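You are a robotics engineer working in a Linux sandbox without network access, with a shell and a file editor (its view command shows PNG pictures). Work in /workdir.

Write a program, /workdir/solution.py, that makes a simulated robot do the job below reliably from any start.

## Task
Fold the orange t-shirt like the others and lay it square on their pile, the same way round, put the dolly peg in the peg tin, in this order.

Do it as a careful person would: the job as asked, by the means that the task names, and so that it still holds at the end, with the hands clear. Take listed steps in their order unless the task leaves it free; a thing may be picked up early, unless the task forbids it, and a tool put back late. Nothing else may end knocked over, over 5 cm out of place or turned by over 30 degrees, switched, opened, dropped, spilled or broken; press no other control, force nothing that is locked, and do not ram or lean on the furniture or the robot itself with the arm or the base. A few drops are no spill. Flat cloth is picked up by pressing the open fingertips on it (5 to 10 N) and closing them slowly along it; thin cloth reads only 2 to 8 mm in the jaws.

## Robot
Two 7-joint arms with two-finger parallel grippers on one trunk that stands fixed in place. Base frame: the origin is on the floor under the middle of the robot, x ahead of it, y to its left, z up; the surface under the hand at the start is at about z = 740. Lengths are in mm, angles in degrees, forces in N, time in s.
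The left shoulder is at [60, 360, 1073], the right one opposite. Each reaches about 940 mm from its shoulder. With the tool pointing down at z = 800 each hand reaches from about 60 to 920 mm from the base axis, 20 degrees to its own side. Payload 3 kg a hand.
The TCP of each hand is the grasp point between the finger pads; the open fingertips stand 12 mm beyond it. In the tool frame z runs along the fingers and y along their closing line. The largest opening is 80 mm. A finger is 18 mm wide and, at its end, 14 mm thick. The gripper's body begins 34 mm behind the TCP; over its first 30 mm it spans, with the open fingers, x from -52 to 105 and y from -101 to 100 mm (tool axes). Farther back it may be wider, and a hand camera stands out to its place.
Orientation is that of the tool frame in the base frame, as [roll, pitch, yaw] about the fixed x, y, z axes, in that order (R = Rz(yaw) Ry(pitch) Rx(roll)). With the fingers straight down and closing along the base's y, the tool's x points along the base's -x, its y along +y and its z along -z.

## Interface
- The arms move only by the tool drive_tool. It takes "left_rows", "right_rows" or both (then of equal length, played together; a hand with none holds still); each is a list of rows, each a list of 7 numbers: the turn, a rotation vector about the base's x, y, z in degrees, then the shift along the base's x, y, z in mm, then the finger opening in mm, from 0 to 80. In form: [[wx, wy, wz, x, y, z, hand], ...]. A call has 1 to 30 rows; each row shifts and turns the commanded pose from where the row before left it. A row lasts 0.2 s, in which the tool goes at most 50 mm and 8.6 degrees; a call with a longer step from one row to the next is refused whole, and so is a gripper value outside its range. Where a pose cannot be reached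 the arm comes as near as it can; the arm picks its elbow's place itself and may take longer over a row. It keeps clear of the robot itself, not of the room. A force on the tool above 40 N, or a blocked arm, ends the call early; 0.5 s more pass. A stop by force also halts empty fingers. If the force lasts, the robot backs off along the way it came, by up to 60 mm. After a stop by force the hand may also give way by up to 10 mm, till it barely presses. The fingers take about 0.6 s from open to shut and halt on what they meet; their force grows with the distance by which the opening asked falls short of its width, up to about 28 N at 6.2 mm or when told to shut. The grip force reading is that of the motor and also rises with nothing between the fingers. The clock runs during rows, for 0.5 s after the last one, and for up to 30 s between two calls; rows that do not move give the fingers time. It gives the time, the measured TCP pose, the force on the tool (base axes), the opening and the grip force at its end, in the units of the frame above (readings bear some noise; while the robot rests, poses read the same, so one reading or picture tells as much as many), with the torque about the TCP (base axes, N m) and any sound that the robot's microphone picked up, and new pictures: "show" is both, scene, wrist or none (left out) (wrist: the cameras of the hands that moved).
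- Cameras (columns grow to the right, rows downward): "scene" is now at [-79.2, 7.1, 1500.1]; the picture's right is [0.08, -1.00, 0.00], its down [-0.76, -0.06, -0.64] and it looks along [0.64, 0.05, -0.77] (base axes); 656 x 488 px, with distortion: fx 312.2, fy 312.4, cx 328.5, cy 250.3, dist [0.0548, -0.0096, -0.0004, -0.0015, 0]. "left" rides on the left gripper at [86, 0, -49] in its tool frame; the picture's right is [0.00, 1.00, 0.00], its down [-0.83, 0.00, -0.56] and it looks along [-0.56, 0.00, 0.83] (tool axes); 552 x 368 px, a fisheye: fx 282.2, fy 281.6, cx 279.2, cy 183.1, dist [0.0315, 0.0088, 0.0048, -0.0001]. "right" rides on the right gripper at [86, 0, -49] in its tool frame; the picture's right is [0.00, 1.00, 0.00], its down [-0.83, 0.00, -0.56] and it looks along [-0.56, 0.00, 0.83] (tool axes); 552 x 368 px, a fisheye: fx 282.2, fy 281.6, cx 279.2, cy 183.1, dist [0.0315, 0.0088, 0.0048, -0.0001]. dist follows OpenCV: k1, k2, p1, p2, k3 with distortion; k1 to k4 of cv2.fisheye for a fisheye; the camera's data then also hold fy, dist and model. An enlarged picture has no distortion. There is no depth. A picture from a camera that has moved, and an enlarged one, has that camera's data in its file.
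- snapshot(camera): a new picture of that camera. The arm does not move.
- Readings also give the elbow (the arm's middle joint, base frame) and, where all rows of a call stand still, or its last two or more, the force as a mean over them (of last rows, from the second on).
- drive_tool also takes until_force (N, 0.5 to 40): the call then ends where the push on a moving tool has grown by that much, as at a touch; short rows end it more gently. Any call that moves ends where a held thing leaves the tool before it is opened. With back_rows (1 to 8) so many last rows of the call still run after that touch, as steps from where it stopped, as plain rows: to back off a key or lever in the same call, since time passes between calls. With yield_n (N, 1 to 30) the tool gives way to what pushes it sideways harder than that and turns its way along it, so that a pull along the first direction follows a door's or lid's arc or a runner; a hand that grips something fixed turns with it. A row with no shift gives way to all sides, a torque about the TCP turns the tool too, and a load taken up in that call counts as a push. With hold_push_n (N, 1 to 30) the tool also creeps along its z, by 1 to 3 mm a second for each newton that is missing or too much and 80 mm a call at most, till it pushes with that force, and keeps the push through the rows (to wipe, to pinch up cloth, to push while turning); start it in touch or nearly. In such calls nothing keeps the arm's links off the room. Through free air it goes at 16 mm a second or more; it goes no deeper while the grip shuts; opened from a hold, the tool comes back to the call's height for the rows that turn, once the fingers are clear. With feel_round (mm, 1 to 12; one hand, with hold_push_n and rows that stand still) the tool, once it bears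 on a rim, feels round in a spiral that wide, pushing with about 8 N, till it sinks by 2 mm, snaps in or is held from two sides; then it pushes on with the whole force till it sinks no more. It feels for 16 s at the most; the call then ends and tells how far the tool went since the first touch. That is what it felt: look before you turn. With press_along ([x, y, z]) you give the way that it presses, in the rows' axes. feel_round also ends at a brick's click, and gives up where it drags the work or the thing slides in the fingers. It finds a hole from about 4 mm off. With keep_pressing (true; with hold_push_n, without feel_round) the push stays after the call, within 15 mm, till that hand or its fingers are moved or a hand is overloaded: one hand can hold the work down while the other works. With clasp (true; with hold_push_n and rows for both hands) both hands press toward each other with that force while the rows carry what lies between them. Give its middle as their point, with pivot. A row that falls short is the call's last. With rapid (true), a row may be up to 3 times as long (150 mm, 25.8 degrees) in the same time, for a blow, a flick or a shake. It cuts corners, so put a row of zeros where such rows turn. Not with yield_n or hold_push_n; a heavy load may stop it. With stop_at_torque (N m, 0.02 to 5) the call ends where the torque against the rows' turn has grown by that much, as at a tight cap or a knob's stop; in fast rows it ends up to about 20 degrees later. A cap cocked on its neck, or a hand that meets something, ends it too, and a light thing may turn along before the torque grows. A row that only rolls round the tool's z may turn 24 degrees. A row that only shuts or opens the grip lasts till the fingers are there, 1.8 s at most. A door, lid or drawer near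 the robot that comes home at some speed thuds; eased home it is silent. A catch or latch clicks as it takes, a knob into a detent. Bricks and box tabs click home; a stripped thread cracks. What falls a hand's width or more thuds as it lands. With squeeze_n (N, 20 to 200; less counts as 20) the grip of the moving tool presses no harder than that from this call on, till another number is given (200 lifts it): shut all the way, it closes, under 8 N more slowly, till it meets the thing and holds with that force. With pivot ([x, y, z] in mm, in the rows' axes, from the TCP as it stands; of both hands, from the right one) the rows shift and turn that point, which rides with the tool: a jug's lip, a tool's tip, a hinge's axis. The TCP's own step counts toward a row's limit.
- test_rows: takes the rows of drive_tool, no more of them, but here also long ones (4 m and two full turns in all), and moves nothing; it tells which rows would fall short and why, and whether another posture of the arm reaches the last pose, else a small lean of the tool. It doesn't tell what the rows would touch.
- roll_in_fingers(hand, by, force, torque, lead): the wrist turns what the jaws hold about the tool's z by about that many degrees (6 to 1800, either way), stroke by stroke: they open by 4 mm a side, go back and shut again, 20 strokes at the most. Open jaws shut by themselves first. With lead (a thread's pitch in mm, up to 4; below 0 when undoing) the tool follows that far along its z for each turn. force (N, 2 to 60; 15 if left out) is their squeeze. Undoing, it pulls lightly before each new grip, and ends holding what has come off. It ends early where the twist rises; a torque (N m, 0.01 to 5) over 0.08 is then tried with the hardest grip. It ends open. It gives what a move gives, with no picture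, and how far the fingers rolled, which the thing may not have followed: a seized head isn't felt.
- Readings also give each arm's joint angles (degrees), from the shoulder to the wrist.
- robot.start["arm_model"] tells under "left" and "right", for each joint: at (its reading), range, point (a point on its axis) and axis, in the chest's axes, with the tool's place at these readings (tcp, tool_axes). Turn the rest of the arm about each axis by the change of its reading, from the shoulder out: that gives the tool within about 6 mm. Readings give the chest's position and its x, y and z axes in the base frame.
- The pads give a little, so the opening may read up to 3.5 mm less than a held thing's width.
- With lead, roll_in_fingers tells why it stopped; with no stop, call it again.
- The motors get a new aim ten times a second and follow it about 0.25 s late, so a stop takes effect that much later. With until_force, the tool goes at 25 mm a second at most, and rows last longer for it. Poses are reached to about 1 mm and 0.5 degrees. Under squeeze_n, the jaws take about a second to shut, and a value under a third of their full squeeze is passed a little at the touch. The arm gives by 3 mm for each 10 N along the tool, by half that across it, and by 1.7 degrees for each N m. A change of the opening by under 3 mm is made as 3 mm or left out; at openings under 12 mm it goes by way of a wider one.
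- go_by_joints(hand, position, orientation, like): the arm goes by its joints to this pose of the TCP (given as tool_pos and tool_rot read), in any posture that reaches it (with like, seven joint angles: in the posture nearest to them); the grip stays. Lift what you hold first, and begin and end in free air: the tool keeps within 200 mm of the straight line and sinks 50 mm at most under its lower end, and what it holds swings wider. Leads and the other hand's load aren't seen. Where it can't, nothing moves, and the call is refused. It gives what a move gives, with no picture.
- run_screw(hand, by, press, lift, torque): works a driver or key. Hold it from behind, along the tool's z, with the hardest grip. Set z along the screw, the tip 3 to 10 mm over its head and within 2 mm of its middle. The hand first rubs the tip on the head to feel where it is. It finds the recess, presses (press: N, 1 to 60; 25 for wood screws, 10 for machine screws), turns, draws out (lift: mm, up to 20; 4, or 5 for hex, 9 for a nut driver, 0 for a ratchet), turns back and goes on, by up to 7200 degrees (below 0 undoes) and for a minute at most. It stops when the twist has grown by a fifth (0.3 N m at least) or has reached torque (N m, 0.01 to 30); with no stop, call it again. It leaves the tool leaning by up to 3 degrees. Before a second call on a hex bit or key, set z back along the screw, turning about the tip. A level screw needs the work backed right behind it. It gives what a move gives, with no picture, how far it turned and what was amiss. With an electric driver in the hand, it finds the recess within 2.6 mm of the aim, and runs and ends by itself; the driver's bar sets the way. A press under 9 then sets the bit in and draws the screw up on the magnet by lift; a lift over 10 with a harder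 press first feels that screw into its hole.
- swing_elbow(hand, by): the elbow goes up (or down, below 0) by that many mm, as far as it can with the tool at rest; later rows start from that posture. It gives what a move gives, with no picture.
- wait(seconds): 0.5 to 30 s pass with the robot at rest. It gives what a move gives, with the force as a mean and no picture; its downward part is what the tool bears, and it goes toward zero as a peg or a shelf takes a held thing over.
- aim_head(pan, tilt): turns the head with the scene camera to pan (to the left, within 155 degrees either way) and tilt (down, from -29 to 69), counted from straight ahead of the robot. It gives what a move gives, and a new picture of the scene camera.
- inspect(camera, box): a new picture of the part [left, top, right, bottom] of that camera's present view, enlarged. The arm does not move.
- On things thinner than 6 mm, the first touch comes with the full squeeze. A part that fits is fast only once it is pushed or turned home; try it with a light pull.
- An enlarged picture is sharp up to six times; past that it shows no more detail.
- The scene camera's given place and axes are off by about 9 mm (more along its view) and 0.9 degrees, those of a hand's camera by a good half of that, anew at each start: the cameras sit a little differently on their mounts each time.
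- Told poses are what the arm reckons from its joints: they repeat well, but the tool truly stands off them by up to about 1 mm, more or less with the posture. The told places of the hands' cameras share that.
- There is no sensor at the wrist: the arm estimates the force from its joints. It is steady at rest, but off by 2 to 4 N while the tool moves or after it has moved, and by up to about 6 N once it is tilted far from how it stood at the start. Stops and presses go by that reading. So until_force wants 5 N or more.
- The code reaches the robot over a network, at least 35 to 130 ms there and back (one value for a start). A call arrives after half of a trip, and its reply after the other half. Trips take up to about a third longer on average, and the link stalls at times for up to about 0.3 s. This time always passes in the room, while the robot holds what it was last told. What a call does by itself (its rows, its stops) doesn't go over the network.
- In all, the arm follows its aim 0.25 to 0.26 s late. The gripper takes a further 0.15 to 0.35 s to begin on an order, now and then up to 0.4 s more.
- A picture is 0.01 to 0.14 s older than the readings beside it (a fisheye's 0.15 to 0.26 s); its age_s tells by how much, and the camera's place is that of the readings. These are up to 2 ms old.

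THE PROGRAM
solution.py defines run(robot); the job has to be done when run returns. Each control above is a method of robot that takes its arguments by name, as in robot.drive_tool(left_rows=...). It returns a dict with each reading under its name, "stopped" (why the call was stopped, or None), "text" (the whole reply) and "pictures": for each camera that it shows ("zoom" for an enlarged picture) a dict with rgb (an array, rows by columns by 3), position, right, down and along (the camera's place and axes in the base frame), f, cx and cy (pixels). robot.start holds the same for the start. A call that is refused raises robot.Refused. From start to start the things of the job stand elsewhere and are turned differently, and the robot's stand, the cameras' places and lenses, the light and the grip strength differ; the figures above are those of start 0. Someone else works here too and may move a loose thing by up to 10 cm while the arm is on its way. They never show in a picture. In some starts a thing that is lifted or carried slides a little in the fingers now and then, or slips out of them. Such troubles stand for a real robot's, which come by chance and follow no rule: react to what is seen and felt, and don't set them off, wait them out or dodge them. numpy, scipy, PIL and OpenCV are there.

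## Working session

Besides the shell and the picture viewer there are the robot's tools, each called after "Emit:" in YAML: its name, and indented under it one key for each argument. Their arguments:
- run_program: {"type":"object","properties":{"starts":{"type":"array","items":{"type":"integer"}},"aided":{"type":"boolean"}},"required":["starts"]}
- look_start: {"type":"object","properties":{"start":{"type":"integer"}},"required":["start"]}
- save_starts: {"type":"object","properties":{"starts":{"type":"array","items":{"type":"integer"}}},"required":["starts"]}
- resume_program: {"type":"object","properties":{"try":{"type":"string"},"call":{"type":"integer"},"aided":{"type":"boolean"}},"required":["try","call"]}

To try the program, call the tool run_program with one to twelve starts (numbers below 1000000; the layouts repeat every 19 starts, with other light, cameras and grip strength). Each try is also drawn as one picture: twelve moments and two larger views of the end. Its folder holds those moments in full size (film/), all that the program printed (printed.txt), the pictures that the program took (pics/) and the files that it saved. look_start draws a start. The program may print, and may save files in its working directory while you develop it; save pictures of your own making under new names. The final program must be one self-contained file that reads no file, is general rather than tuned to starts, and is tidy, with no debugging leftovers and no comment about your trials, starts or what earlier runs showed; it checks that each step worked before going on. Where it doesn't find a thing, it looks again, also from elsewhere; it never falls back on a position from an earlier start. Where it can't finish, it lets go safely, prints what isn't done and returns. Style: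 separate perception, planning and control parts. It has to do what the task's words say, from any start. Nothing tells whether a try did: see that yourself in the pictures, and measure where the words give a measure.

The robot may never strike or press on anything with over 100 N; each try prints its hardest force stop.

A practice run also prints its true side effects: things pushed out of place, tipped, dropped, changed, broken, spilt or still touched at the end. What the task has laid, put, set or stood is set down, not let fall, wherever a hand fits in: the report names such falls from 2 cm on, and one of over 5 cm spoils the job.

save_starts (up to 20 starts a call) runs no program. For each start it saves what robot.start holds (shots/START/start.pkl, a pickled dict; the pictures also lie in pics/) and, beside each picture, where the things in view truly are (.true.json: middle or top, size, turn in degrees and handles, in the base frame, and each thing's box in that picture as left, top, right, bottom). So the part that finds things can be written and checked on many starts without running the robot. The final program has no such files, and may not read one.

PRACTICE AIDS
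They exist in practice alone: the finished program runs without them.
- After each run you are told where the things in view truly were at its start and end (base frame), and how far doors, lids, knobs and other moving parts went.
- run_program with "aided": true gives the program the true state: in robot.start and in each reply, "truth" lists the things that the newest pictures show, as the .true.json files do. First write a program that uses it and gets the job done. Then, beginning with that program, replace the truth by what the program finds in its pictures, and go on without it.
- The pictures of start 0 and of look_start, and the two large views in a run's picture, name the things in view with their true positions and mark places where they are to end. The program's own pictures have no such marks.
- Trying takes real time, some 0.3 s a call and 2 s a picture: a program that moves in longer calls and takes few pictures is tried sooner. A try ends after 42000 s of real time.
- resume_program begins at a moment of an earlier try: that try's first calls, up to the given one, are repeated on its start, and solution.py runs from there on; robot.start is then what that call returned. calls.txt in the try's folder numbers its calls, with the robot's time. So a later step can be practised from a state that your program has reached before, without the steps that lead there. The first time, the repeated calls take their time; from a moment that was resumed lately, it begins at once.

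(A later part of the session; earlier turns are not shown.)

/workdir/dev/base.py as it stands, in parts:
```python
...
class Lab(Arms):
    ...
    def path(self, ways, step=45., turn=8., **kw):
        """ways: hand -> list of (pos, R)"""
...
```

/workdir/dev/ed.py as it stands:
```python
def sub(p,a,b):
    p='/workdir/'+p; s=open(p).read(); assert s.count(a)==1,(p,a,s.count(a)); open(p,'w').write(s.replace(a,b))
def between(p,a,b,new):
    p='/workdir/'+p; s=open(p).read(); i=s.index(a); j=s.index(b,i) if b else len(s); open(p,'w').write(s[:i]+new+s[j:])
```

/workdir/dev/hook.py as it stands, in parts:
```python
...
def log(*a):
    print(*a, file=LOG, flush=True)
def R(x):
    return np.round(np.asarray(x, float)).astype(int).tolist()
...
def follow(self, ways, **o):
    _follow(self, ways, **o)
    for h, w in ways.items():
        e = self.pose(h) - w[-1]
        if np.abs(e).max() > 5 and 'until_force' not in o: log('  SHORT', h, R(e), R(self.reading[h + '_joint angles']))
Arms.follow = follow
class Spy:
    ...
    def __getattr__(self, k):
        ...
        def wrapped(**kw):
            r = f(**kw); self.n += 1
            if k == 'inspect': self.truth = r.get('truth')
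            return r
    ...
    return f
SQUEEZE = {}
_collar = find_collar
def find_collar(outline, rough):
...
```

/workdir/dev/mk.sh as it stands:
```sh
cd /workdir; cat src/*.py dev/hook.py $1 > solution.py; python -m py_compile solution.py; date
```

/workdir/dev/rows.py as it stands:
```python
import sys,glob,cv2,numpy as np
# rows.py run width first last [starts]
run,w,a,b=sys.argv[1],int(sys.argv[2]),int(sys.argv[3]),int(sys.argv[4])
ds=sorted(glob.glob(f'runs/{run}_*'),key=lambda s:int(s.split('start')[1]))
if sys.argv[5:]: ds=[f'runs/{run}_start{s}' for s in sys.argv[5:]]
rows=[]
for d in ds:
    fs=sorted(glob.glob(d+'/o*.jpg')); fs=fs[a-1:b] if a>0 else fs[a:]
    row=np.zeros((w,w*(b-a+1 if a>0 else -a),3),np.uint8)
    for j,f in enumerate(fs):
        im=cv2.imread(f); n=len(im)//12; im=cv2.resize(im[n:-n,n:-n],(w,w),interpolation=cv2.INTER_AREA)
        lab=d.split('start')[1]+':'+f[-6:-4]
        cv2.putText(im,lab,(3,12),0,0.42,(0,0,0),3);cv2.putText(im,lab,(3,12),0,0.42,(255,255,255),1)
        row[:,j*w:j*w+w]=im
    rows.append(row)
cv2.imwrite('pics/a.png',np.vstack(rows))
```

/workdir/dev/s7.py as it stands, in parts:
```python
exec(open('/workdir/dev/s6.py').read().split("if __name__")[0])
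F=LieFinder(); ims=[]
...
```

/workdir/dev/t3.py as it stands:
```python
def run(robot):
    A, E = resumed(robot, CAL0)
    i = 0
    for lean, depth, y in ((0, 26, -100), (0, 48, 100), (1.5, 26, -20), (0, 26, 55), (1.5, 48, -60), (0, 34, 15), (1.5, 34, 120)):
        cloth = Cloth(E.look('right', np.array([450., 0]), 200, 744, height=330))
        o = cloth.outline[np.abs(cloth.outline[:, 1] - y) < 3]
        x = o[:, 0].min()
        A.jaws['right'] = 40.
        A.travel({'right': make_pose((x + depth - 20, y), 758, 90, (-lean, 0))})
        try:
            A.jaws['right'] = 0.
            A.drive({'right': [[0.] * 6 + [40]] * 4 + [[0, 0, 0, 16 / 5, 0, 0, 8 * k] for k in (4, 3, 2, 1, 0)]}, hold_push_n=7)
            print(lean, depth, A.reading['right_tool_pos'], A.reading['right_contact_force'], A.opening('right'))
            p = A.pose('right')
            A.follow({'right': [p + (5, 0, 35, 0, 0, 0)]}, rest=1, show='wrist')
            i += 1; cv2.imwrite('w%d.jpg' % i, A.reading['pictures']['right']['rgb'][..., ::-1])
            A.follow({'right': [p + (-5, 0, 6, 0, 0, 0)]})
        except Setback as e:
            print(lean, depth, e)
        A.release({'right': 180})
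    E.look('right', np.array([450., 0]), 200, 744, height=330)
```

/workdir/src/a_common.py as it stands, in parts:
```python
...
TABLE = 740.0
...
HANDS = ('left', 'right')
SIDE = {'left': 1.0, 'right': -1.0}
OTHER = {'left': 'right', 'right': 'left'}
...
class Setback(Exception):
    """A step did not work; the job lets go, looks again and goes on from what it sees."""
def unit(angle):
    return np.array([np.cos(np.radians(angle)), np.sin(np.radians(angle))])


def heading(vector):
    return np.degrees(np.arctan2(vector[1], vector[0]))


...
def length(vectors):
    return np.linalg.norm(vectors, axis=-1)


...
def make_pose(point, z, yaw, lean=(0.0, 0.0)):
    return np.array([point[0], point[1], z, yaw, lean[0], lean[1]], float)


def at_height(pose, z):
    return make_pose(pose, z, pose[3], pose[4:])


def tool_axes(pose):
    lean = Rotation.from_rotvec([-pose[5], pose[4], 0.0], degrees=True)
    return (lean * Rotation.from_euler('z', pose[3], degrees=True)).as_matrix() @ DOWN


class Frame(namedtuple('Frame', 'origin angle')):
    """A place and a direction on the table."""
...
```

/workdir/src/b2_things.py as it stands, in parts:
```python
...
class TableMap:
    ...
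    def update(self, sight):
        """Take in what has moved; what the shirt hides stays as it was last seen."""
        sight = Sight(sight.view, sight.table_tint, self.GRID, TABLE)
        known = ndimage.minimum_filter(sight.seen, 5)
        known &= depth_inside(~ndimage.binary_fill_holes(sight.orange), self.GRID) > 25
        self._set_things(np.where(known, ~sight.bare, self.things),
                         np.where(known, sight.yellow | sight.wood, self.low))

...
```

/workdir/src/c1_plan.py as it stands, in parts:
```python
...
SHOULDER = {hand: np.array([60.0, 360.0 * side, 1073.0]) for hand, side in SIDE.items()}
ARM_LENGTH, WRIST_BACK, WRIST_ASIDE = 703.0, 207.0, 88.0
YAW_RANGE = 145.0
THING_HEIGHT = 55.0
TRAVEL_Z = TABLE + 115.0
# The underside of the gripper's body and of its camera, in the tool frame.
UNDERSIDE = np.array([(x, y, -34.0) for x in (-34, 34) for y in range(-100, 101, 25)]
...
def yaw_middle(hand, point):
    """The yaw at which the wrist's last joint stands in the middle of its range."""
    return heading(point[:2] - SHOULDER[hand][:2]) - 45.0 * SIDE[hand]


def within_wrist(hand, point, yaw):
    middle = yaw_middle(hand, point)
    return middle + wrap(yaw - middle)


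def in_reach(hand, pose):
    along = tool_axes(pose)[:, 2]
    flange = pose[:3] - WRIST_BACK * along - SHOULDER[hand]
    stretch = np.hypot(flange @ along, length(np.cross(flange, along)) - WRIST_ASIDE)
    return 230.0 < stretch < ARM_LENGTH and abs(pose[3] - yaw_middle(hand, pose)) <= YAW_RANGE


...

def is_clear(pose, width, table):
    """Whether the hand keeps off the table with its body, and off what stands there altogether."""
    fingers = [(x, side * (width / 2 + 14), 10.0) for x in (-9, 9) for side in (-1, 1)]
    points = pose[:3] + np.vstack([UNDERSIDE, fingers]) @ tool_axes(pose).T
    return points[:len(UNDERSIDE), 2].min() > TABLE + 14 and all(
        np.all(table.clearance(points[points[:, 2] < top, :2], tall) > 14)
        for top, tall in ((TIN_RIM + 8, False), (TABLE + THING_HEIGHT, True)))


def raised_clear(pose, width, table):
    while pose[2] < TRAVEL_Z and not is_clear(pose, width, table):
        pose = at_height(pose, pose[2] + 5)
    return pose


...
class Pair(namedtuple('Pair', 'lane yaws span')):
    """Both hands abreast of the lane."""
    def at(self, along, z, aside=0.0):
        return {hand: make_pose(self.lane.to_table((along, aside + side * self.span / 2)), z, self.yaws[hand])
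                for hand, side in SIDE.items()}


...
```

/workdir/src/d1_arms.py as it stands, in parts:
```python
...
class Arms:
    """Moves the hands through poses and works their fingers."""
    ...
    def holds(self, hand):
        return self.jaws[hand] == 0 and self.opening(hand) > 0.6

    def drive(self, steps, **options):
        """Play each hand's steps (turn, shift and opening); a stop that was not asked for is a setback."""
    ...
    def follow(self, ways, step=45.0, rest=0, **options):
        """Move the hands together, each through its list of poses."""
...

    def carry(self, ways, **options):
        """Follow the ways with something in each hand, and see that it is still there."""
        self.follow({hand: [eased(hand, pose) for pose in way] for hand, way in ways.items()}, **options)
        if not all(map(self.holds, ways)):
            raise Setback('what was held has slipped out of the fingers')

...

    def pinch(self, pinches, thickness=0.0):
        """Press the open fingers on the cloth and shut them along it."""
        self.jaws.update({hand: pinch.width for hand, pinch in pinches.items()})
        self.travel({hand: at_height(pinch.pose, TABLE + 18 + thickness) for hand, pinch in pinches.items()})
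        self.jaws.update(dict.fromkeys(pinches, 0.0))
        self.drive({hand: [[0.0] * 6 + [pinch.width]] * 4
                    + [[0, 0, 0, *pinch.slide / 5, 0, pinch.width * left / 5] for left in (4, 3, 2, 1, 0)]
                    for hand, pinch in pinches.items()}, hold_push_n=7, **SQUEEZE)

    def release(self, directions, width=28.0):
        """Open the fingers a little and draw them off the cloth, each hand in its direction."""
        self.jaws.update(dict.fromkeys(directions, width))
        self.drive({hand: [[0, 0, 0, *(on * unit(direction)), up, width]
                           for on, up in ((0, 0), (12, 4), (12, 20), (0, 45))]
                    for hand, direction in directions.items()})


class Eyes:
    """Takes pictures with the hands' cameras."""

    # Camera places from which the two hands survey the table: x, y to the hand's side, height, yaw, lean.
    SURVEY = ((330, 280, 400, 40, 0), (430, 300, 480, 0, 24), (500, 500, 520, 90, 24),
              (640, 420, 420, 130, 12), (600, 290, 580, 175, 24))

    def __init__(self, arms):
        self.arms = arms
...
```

View /workdir/pics/a.png

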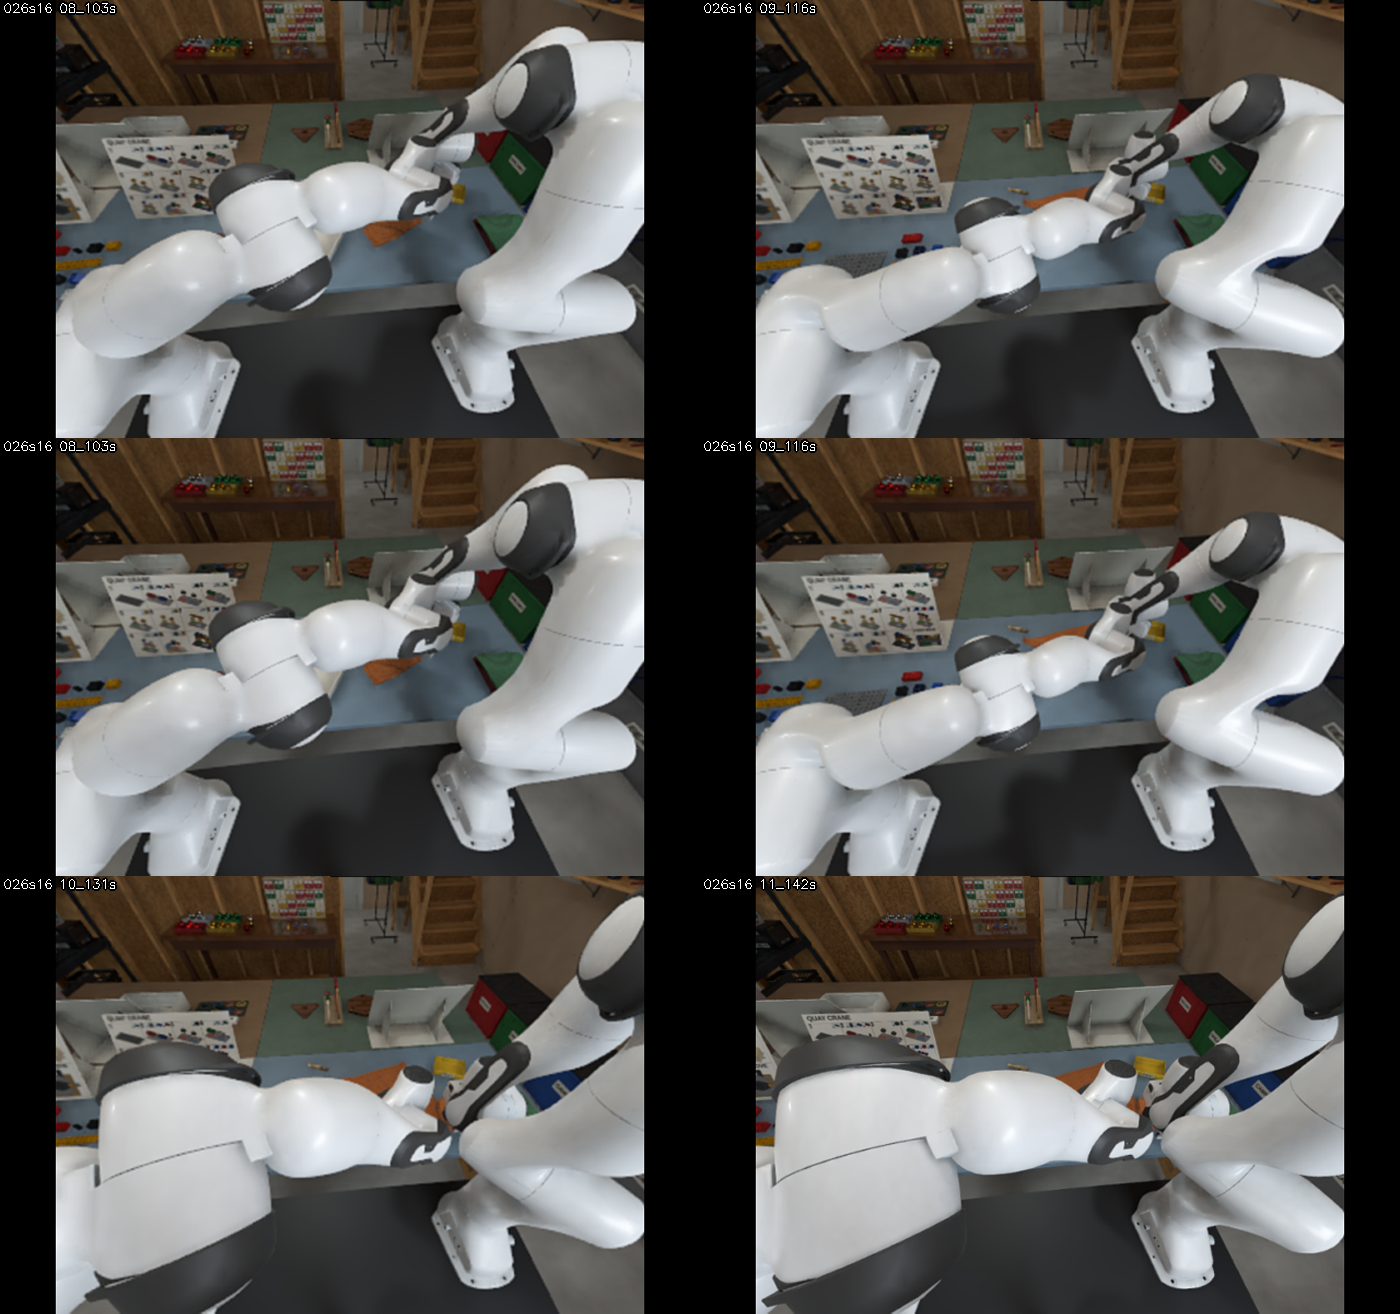

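```bash
cd /workdir && for s in 1 10 13 3 9; do echo == $s; grep -B1 SHORT runs/026_start$s/log.txt | cut -c1-200 | head -12; done
```

```text
== 1
t=98/328 pinch.pinch.travel l[473, -170, 856, -34, -1, -1] f[0, 0, 0] w39.4 g0 r[667, -301, 856, 147, 0, -1] f[-2, 0, 0] w40.1 g0 
  SHORT left [-3, 11, 98, -1, 0, 0] [-92, -47, 138, 96, 36, 52, -3]
  SHORT right [2, 1, 98, 0, 0, 0] [7, 28, -1, 115, 3, 37, -144]
--
t=103/353 lay_toward.stretch.carry l[485, -168, 773, -33, -1, -1] f[-1, 0, 0] w2.7 g18 r[674, -288, 785, 147, -1, -1] f[0, 0, -1] w3.7 g26 
  SHORT left [-49, -144, -447, 43, -1, -1] [-97, -56, 143, 92, 40, 47, -4]
  SHORT right [85, -62, -435, 43, -1, -1] [-12, 39, 19, 111, -20, 32, -127]
--
t=143/511 lay_toward.carry l[765, 57, 1173, -76, -16, 6] f[1, -2, -1] w2.7 g18 r[833, -182, 1174, 104, -23, -5] f[-1, 2, -1] w3.7 g26 
  SHORT left [433, 117, 407, 0, -16, 6] [164, -61, -91, 60, -71, 88, -30]
  SHORT right [438, 115, 408, 0, -23, -5] [-9, 36, 34, 64, -24, 62, -81]
== 10
t=105/394 lay_toward.stretch.carry l[667, 72, 1215, -82, 0, 0] f[1, -2, -2] w2.4 g36 r[689, -138, 1214, 99, 0, 0] f[0, -3, -3] w2.9 g36 
  SHORT left [-1, 1, -5, 0, 0, 0] [-126, -28, 137, 65, 18, 93, -66]
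  SHORT right [-1, 0, -6, 0, 0, 0] [15, 22, 7, 67, -2, 91, -78]
== 13
t=123/449 look.look.travel l[298, 307, 941, -90, 0, 0] f[-2, 0, -2] w28.4 g0 r[399, -109, 1018, 90, 0, 12] f[0, 1, -1] w79.6 g0 
  SHORT left [8, -313, -99, 0, 0, 0] [-44, -99, 71, 174, 72, 101, -128]
  SHORT right [-98, -88, -163, 0, 0, -12] [141, 48, -108, 138, 36, 72, -82]
--
t=132/455 pinch.pinch.travel l[312, 29, 797, -92, -1, 0] f[1, 1, 0] w40.5 g0 r[309, -195, 791, 87, -2, 0] f[-1, 0, 1] w39.4 g0 
  SHORT left [-1, 0, 39, 0, 0, 0] [-37, -72, 104, 145, 92, 66, -93]
  SHORT right [0, 0, 33, 0, 0, 0] [51, 7, -10, 172, 20, 0, -67]
== 3
t=78/263 lay_away.stretch.carry l[307, -197, 1215, -150, 0, 0] f[0, -1, -2] w2.7 g24 r[467, -550, 1219, 88, 0, 0] f[0, 0, -1] w2.6 g32 
  SHORT left [-1, 0, -5, 0, 0, 0] [5, 28, 80, 84, -27, 91, -67]
--
t=107/378 take_far_ends.carry r[502, -125, 1284, 116, 0, 0] f[0, 1, -2] w2.6 g32 
  SHORT right [-3, -1, -6, 0, 0, 0] [11, -9, 15, 97, 2, 92, -90]
--
t=126/499 lay_away.stretch.carry l[310, -202, 1215, -141, 0, 0] f[0, -2, -2] w2.3 g32 r[463, -544, 1219, 130, 0, 0] f[0, 1, -3] w2.6 g32 
  SHORT left [-1, 1, -5, 0, 0, 0] [-58, -23, 109, 83, 22, 89, -88]
--
t=139/554 look.look.travel l[643, 18, 886, -140, 0, 0] f[1, -2, 0] w28.3 g0 r[864, -473, 862, 130, -4, 1] f[-2, 0, -2] w80.0 g0 
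  SHORT left [353, -602, -154, 0, 0, 0] [-108, -48, 130, 95, 42, 58, -133]
  SHORT right [356, -213, -318, -5, 13, -16] [-8, 87, -3, 7, 2, 82, -138]
== 9
t=161/625 look.look.travel l[311, 306, 902, -91, 0, 0] f[0, 2, 2] w27.8 g0 r[356, 5, 944, 93, -2, 7] f[0, 1, 1] w79.9 g0 
  SHORT left [21, -314, -138, 0, 0, 0] [-44, -94, 81, 174, 81, 94, -129]
  SHORT right [-137, -121, -236, -12, 4, -17] [36, 0, 16, 139, -7, 46, -36]
```

```bash
cd /workdir && cat > /tmp/p.py <<'E'
import sys; sys.path.insert(0,'/workdir/dev')
from ed import *
P='src/c1_plan.py'
sub(P,"""ARM_LENGTH, WRIST_BACK, WRIST_ASIDE = 703.0, 207.0, 88.0
""","""UPPER_ARM, FOREARM, WRIST_BACK, WRIST_ASIDE = 326.6, 392.8, 207.0, 88.0
LEAST_STRETCH, MOST_STRETCH = 245.0, 703.0
""")
sub(P,"TRAVEL_Z = TABLE + 115.0\n","""HOP_Z, TRAVEL_Z = TABLE + 90.0, TABLE + 240.0
PARKING = {hand: make_pose((300.0, 600.0 * side), TABLE + 320, -45.0 * side) for hand, side in SIDE.items()}
""")
between(P,"def in_reach(","def is_clear(",'''def wrist_of(hand, pose):
    """The middle of the wrist, and the direction of its hinge toward the other arm."""
    along = tool_axes(pose)[:, 2]
    flange = pose[:3] - WRIST_BACK * along
    hinge = np.cross(along, flange - SHOULDER[hand])
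    hinge /= length(hinge)
    return flange - WRIST_ASIDE * np.cross(hinge, along), hinge * SIDE[hand]


def stretch_of(hand, pose):
    return length(wrist_of(hand, pose)[0] - SHOULDER[hand])


def in_reach(hand, pose):
    return (LEAST_STRETCH <= stretch_of(hand, pose) <= MOST_STRETCH
            and abs(pose[3] - yaw_middle(hand, pose)) <= YAW_RANGE)


def eased(hand, pose):
    """The pose turned into the wrist's range, and leaning to or from the shoulder as far as its reach needs."""
    pose = pose.copy()
    middle = yaw_middle(hand, pose)
    pose[3] = np.clip(pose[3], middle - YAW_RANGE + 1, middle + YAW_RANGE - 1)
    step = unit(heading(SHOULDER[hand][:2] - pose[:2])) * (2.0 if stretch_of(hand, pose) > FOREARM else -2.0)
    while length(pose[4:]) < 54 and not in_reach(hand, pose):
        pose[4:] += step
    return pose


def posture(hand, pose):
    """Roughly the joint angles with which the arm holds a pose with its elbow up, and the place of that elbow."""
    reach = wrist_of(hand, pose)[0] - SHOULDER[hand]
    span, bearing = length(reach), heading(reach)
    at_shoulder, at_elbow = (np.degrees(np.arccos(np.clip((UPPER_ARM ** 2 + a ** 2 - b ** 2) / (2 * UPPER_ARM * a), -1, 1)))
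                             for a, b in ((span, FOREARM), (FOREARM, span)))
    slant = heading((reach[2], length(reach[:2]))) - at_shoulder
    upper, elbow = slant - 14.6, 206.8 - at_elbow
    angles = [-SIDE[hand] * bearing, upper, 0.0, elbow, 0.0, 180 - upper - elbow + pose[4:] @ unit(bearing),
              SIDE[hand] * (pose[3] - bearing)]
    up, out = UPPER_ARM * unit(slant)
    return angles, SHOULDER[hand] + (*(out * unit(bearing)), up)


def arm_gap(poses):
    """The room between the two arms, each taken as a row of balls."""
    balls = []
    for hand, pose in poses.items():
        (wrist, hinge), elbow = wrist_of(hand, pose), posture(hand, pose)[1]
        tool = pose[:3] + np.array([(0, 0, -240), (0, 0, -140), (0, 55, -70), (0, -55, -70), (60, 0, -70)]) @ tool_axes(pose).T
        balls.append(np.vstack([np.linspace(elbow, wrist + 80 * hinge, 5), wrist, tool]))
    return length(balls[0][:, None] - balls[1]).min() - 110.0


''')
sub(P,"while pose[2] < TRAVEL_Z and","while pose[2] < HOP_Z and")
D='src/d1_arms.py'
between(D,"    def carry(","    def pinch(",'''    def arrive(self, goals, tolerance):
        """See that the hands are at their poses; a move that fell short is taken up again."""
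        for _ in range(3):
            if all(length((self.pose(hand) - goal)[:3]) < tolerance for hand, goal in goals.items()):
                return
            self.follow({hand: [goal] for hand, goal in goals.items()})
        raise Setback('a hand does not get to its place')

    def carry(self, ways, **options):
        """Follow the ways with something in each hand, and see that it is still there."""
        ways = {hand: [eased(hand, pose) for pose in way] for hand, way in ways.items()}
        self.follow(ways, **options)
        if not all(map(self.holds, ways)):
            raise Setback('what was held has slipped out of the fingers')
        if 'until_force' not in options:
            self.arrive({hand: way[-1] for hand, way in ways.items()}, 15.0)

    def rise(self, hands, z):
        ways = {hand: [eased(hand, at_height(self.pose(hand), z))] for hand in hands if self.pose(hand)[2] < z - 10}
        if ways:
            self.follow(ways)

    def swing(self, hand, pose):
        """Take a hand through free air by its joints, which also brings its elbow back up."""
        angles = Rotation.from_matrix(tool_axes(pose)).as_euler('xyz', degrees=True)
        try:
            self.reading = self.robot.go_by_joints(hand=hand, position=pose[:3].tolist(), orientation=angles.tolist(),
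                                                   like=[float(angle) for angle in posture(hand, pose)[0]])
        except self.robot.Refused:
            self.follow({hand: [eased(hand, between) for between in np.linspace(self.pose(hand), pose, 6)]})
        if self.reading['stopped']:
            raise Setback(self.reading['stopped'])

    def travel(self, goals, **options):
        """Bring empty hands to poses, over all that stands on the table; an idle hand makes way."""
        places = {hand: PARKING[hand] for hand in HANDS if not self.holds(hand)}
        places.update(goals)
        above = {hand: eased(hand, at_height(pose, max(pose[2], TRAVEL_Z))) for hand, pose in places.items()
                 if length(at_height(pose - self.pose(hand), 0)) > 60}
        self.rise(above, TRAVEL_Z)
        self.rise(places, HOP_Z)
        for hand in sorted(above, key=lambda hand: -arm_gap({hand: above[hand], OTHER[hand]: self.pose(OTHER[hand])})):
            self.swing(hand, above[hand])
        if goals:
            self.follow({hand: [eased(hand, at_height(goal, max(goal[2], z))) for z in (HOP_Z, min(goal[2] + 18, HOP_Z), 0)]
                         for hand, goal in goals.items()}, **options)
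            self.arrive(goals, 12.0)

''')
sub(D,", hold_push_n=7, **SQUEEZE)",", hold_push_n=7)")
between(D,"    def release(","class Eyes",'''    def release(self, directions, width=28.0):
        """Open the fingers a little and draw them off the cloth, each hand in its direction."""
        self.jaws.update(dict.fromkeys(directions, width))
        self.drive({hand: [[0.0] * 6 + [width]] for hand in directions})
        self.follow({hand: [eased(hand, self.pose(hand) + make_pose(on * unit(direction), up, 0.0))
                            for on, up in ((12, 4), (24, 24), (24, 68))] for hand, direction in directions.items()})


''')
sub('dev/hook.py',"SQUEEZE = {}\n","""_swing = Arms.swing
def swing(self, hand, pose):
    _swing(self, hand, pose)
    j = np.array(self.reading[hand + '_joint angles']); e = self.pose(hand) - pose
    if np.abs(j - posture(hand, pose)[0]).max() > SWING_LOG or np.abs(e).max() > 4: log('  SWING', hand, 't=%.0f' % self.reading['t'], R(pose), R(e), R(j), R(j - posture(hand, pose)[0]))
Arms.swing = swing
SWING_LOG = 35
""")
sub('dev/hook.py',"            r = f(**kw); self.n += 1\n","""            try: r = f(**kw); self.n += 1
            except self._r.Refused as e: log('  REFUSED', k, str(e)[:250]); raise
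""")
sub('dev/hook.py',"R(self.reading[h + '_joint angles']))","R(self.reading[h + '_joint angles']), 'gap %.0f' % arm_gap({h: self.pose(h) for h in HANDS}), [l[:200] for l in self.reading['text'].split(chr(10)) if 'short' in l or 'row' in l][:1])")
E
python /tmp/p.py; cat > dev/t4.py <<'E'
SWING_LOG = 15
def run(robot):
    arms = Arms(Spy(robot)); eyes = Eyes(arms)
    arms.jaws = dict.fromkeys(HANDS, 40.0)
    for org, ang in (((290, -320), 15), ((290, -320), -10), ((520, -380), 53), ((300, -80), 0), ((700, -250), 0), ((330, 90), -10), ((550, -100), -70)):
        f = Frame(np.array(org, float), ang)
        pair = Pair(f, {h: within_wrist(h, f.origin, ang - 90 * SIDE[h]) for h in HANDS}, 330.)
        log('CASE', org, ang, [R(arm_gap({h: eased(h, p) for h, p in pair._replace(span=s).at(20, TABLE + 130).items()})) for s in (330, 224, 150)])
        try:
            arms.travel({h: eased(h, p) for h, p in pair.at(20, TABLE + 130).items()})
            arms.follow({h: [eased(h, p)] for h, p in pair._replace(span=120).at(20, TABLE + 130).items()}, step=8)
            log('span', length((arms.pose('left') - arms.pose('right'))[:2]), 'gap', arm_gap({h: arms.pose(h) for h in HANDS}))
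            arms.travel({})
        except Setback as e:
            log('setback', e, 'span', length((arms.pose('left') - arms.pose('right'))[:2]), 'gap', arm_gap({h: arms.pose(h) for h in HANDS}))
E
sh dev/mk.sh dev/t4.py
```

```text
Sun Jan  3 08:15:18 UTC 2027
```

Emit:
run_program:
  starts: [16]
  aided: true

```text
start 16: the program ran to its end; ended at 140 s after 46 calls; force stops 0; side effects: none; picture: runs/027_start16/film.png
truly, at the start (base frame, mm): orange t-shirt middle [451.0, 109.0, 770.0], its own corners (two of the hem, then the upper outer ends) [[434.0, 137.0, 746.0], [413.0, 121.0, 746.0], [419.0, 25.0, 745.0], [406.0, 219.0, 745.0]], the middle of its top edge [487.0, 142.0, 745.0], 25% lying open; dolly peg middle [722.0, 54.0, 748.0], turned -114.0 degrees; peg tin top [653.0, -534.0, 744.0], turned -114.0 degrees; shallow laundry basket middle [434.0, 104.0, 765.0], turned -118.0 degrees; blue two-by-two brick middle [433.0, 351.0, 752.0], turned 87.0 degrees; clear blue two-by-two brick middle [436.0, 414.0, 752.0], turned -94.0 degrees; red two-by-four brick middle [495.0, 454.0, 752.0], turned 91.0 degrees; yellow two-by-two brick middle [316.0, 320.0, 752.0], turned 94.0 degrees
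truly, at the end (base frame, mm): orange t-shirt middle [451.0, 109.0, 770.0], its own corners (two of the hem, then the upper outer ends) [[434.0, 137.0, 746.0], [413.0, 121.0, 746.0], [419.0, 25.0, 745.0], [406.0, 219.0, 745.0]], the middle of its top edge [487.0, 142.0, 745.0], 25% lying open; dolly peg middle [722.0, 54.0, 748.0], turned -114.0 degrees; peg tin top [653.0, -534.0, 744.0], turned -114.0 degrees; shallow laundry basket middle [434.0, 104.0, 765.0], turned -118.0 degrees; peg tin middle [653.0, -534.0, 755.0], turned -114.0 degrees
```

```bash
cd /workdir && grep -v "^t=.*g0 $" runs/027_start16/log.txt | cut -c1-330; tail -1 runs/027_start16/log.txt | cut -c1-100; python --version
```

```text
CASE (290, -320) 15 [114, 28, -39]
  SHORT left [-10, 35, 0, 0, 0, 0] [67, 28, 2, 111, -2, 41, -5] gap -12 ['left hand out of reach, approached as far as the arm can: row 10 (row 10: the arm would meet the other arm; short by 7.0 mm and 0.0 degrees)']
  SHORT right [7, -30, 0, 0, -4, 0] [56, -44, -78, 165, -53, 60, -75] gap -12 ['left hand out of reach, approached as far as the arm can: row 10 (row 10: the arm would meet the other arm; short by 7.0 mm and 0.0 degrees)']
span 187.48189245897856 gap -11.71880121036618
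CASE (290, -320) -10 [145, 37, -38]
span 122.72428447540446 gap -64.57736522730715
CASE (520, -380) 53 [41, -40, -59]
span 122.65663455353727 gap -65.10147526780582
CASE (300, -80) 0 [169, 98, 35]
span 119.9000417014106 gap 9.487739829523562
CASE (700, -250) 0 [124, 61, 18]
span 121.30498753142841 gap -1.3253639402063584
CASE (330, 90) -10 [175, 98, 40]
span 120.10383008047664 gap 8.451171274402867
CASE (550, -100) -70 [94, 7, -51]
t=140/65 _run_module_as_main._run_code l[623, -95, 869, -160, 0, 0] f[-1, -1, 1] w40.0 g0 r[492, -143, 870, 20, 0, 0] f[2, 1, -2] w40.0 g0 stopped in row 14 (left hand): the arm was blocked (arm near the other arm); the commanded pose is now the mea
setback stopped in row 14 (left hand): the arm was blocked (arm near the other arm); the commanded pose is now the measured one span 140.1242662781861 gap -55.31485479709977
setback stopped in row 14 (left hand): the arm was blocked (arm near the other arm); the commanded p
Python 3.13.15
```

```bash
cd /workdir && for s in 0 1 10 13 3 9; do echo == $s; grep -A3 "LOOK [5-8]" runs/026_start$s/log.txt | grep -v "LANE\|^t=\|^--" | cut -c1-200; done; python dev/rows.py 026 380 4 7 0 1 10 13
```

```text
== 0
LOOK 5 call 36 [[748, 144, 748], [743, -151, 754], [434, -249, 749], [410, 176, 741]] [335, -19, 742] 0.93 765.0
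  FIT False [ 749.9   -3.6  181.9    1.     1.     0.  1000. ] 0.98 0.97 misfit 0.029 area 138889.0 print False
  COLLAR [325, -20] 0 4.4
LOOK 6 call 44 [[751, 129, 763], [773, -174, 750], [459, -187, 741], [447, 124, 741]] [345, -47, 742] 0.92 772.0
  FIT False [ 765.5  -22.1  183.     1.     1.     0.  1000. ] 0.98 1.00 misfit 0.033 area 139504.0 print False
  COLLAR [337, -47] 1 3.0
== 1
LOOK 5 call 37 [[698, 64, 752], [755, -235, 750], [434, -318, 741], [359, 66, 742]] [328, -192, 742] 0.91 770.0
  FIT False [ 729.2  -85.1  191.9    1.     1.     0.  1000. ] 0.97 0.98 misfit 0.034 area 135699.0 print False
  COLLAR [321, -196] 14 2.4
LOOK 6 call 45 [[817, 3, 743], [903, -191, 745], [872, -261, 760], [857, 26, 755]] [749, -140, 742] 0.22 835.0
  FIT False [ 837.8   42.   269.9    0.7    0.5    0.  1000. ] 0.73 0.55 misfit 1.383 area 34230.0 print False
  COLLAR [853, -264] 98 8.5
== 10
LOOK 5 call 36 [[834, 137, 746], [834, -151, 742], [533, -264, 745], [507, 93, 741]] [437, -42, 742] 0.87 772.0
  FIT False [ 841.    -5.6  184.3    1.     1.     0.  1000. ] 0.97 0.98 misfit 0.058 area 132273.0 print False
  COLLAR [428, -40] 4 3.2
LOOK 6 call 44 [[830, 131, 745], [840, -168, 743], [541, -242, 745], [508, 99, 741]] [437, -69, 742] 0.86 775.0
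  FIT False [ 842.9  -16.7  184.3    1.     1.     0.  1000. ] 0.96 0.96 misfit 0.050 area 130124.0 print False
  COLLAR [430, -70] 6 3.1
== 13
LOOK 5 call 37 [[709, 72, 742], [697, -211, 750], [386, -226, 748], [396, 67, 741]] [286, -81, 742] 0.89 766.0
  FIT False [ 707.3  -71.9  181.3    1.     1.     0.  1000. ] 0.99 0.98 misfit 0.042 area 135000.0 print False
  COLLAR [279, -82] -3 3.2
LOOK 6 call 41 [[709, 72, 742], [697, -211, 750], [386, -226, 748], [396, 67, 741]] [286, -81, 742] 0.89 766.0
  FIT False [ 708.1  -74.   180.7    1.     1.     0.  1000. ] 0.99 0.98 misfit 0.043 area 135056.0 print False
  COLLAR [277, -81] -3 3.3
== 3
LOOK 5 call 34 [[533, -217, 744], [546, -371, 778], [622, -629, 955], [478, -310, 741]] [585, -533, 742] 0.3 983.0
LOOK 6 call 43 [[652, -23, 767], [581, -295, 754], [827, -471, 756], [480, -234, 746]] [651, -421, 742] 0.59 773.0
  FIT False [ 742.4 -471.7  108.2    0.9    0.7    0.  1000. ] 0.91 0.70 misfit 0.769 area 66210.0 print False
  FIT True [ 885.7  -68.   236.9    0.9    1.   139.4 -172.9] 0.89 0.97 misfit 0.246 area 66210.0 print False
LOOK 7 call 50 [[652, -23, 767], [581, -295, 754], [827, -471, 756], [480, -234, 746]] [651, -421, 742] 0.59 773.0
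  FIT False [ 771.3 -265.3  251.7    0.5    0.7    0.  1000. ] 0.48 0.68 misfit 1.930 area 23912.0 print False
  COLLAR [742, -467] 78 4.4
== 9
LOOK 5 call 34 [[578, 149, 742], [395, -2, 745], [414, -250, 964], [497, 56, 754]] [509, -172, 745] 0.32 972.0
LOOK 6 call 42 [[660, 368, 743], [471, 143, 747], [623, -156, 754], [450, 250, 746]] [506, -4, 742] 0.56 767.0
  FIT False [ 538.8  286.2  291.     0.9    0.9    0.  1000. ] 0.86 0.88 misfit 0.567 area 80921.0 print False
  FIT True [ 842.7  220.6  211.4    0.9    1.   141.6 -151.6] 0.95 0.98 misfit 0.080 area 80921.0 print False
LOOK 7 call 51 [[722, 172, 757], [607, -91, 742], [401, -64, 765], [423, 250, 741]] [287, 93, 742] 0.8 778.0
  FIT False [ 684.6   29.5  167.5    0.9    0.9    0.  1000. ] 0.94 0.94 misfit 0.087 area 119429.0 print False
  COLLAR [280, 91] -5 2.3
```

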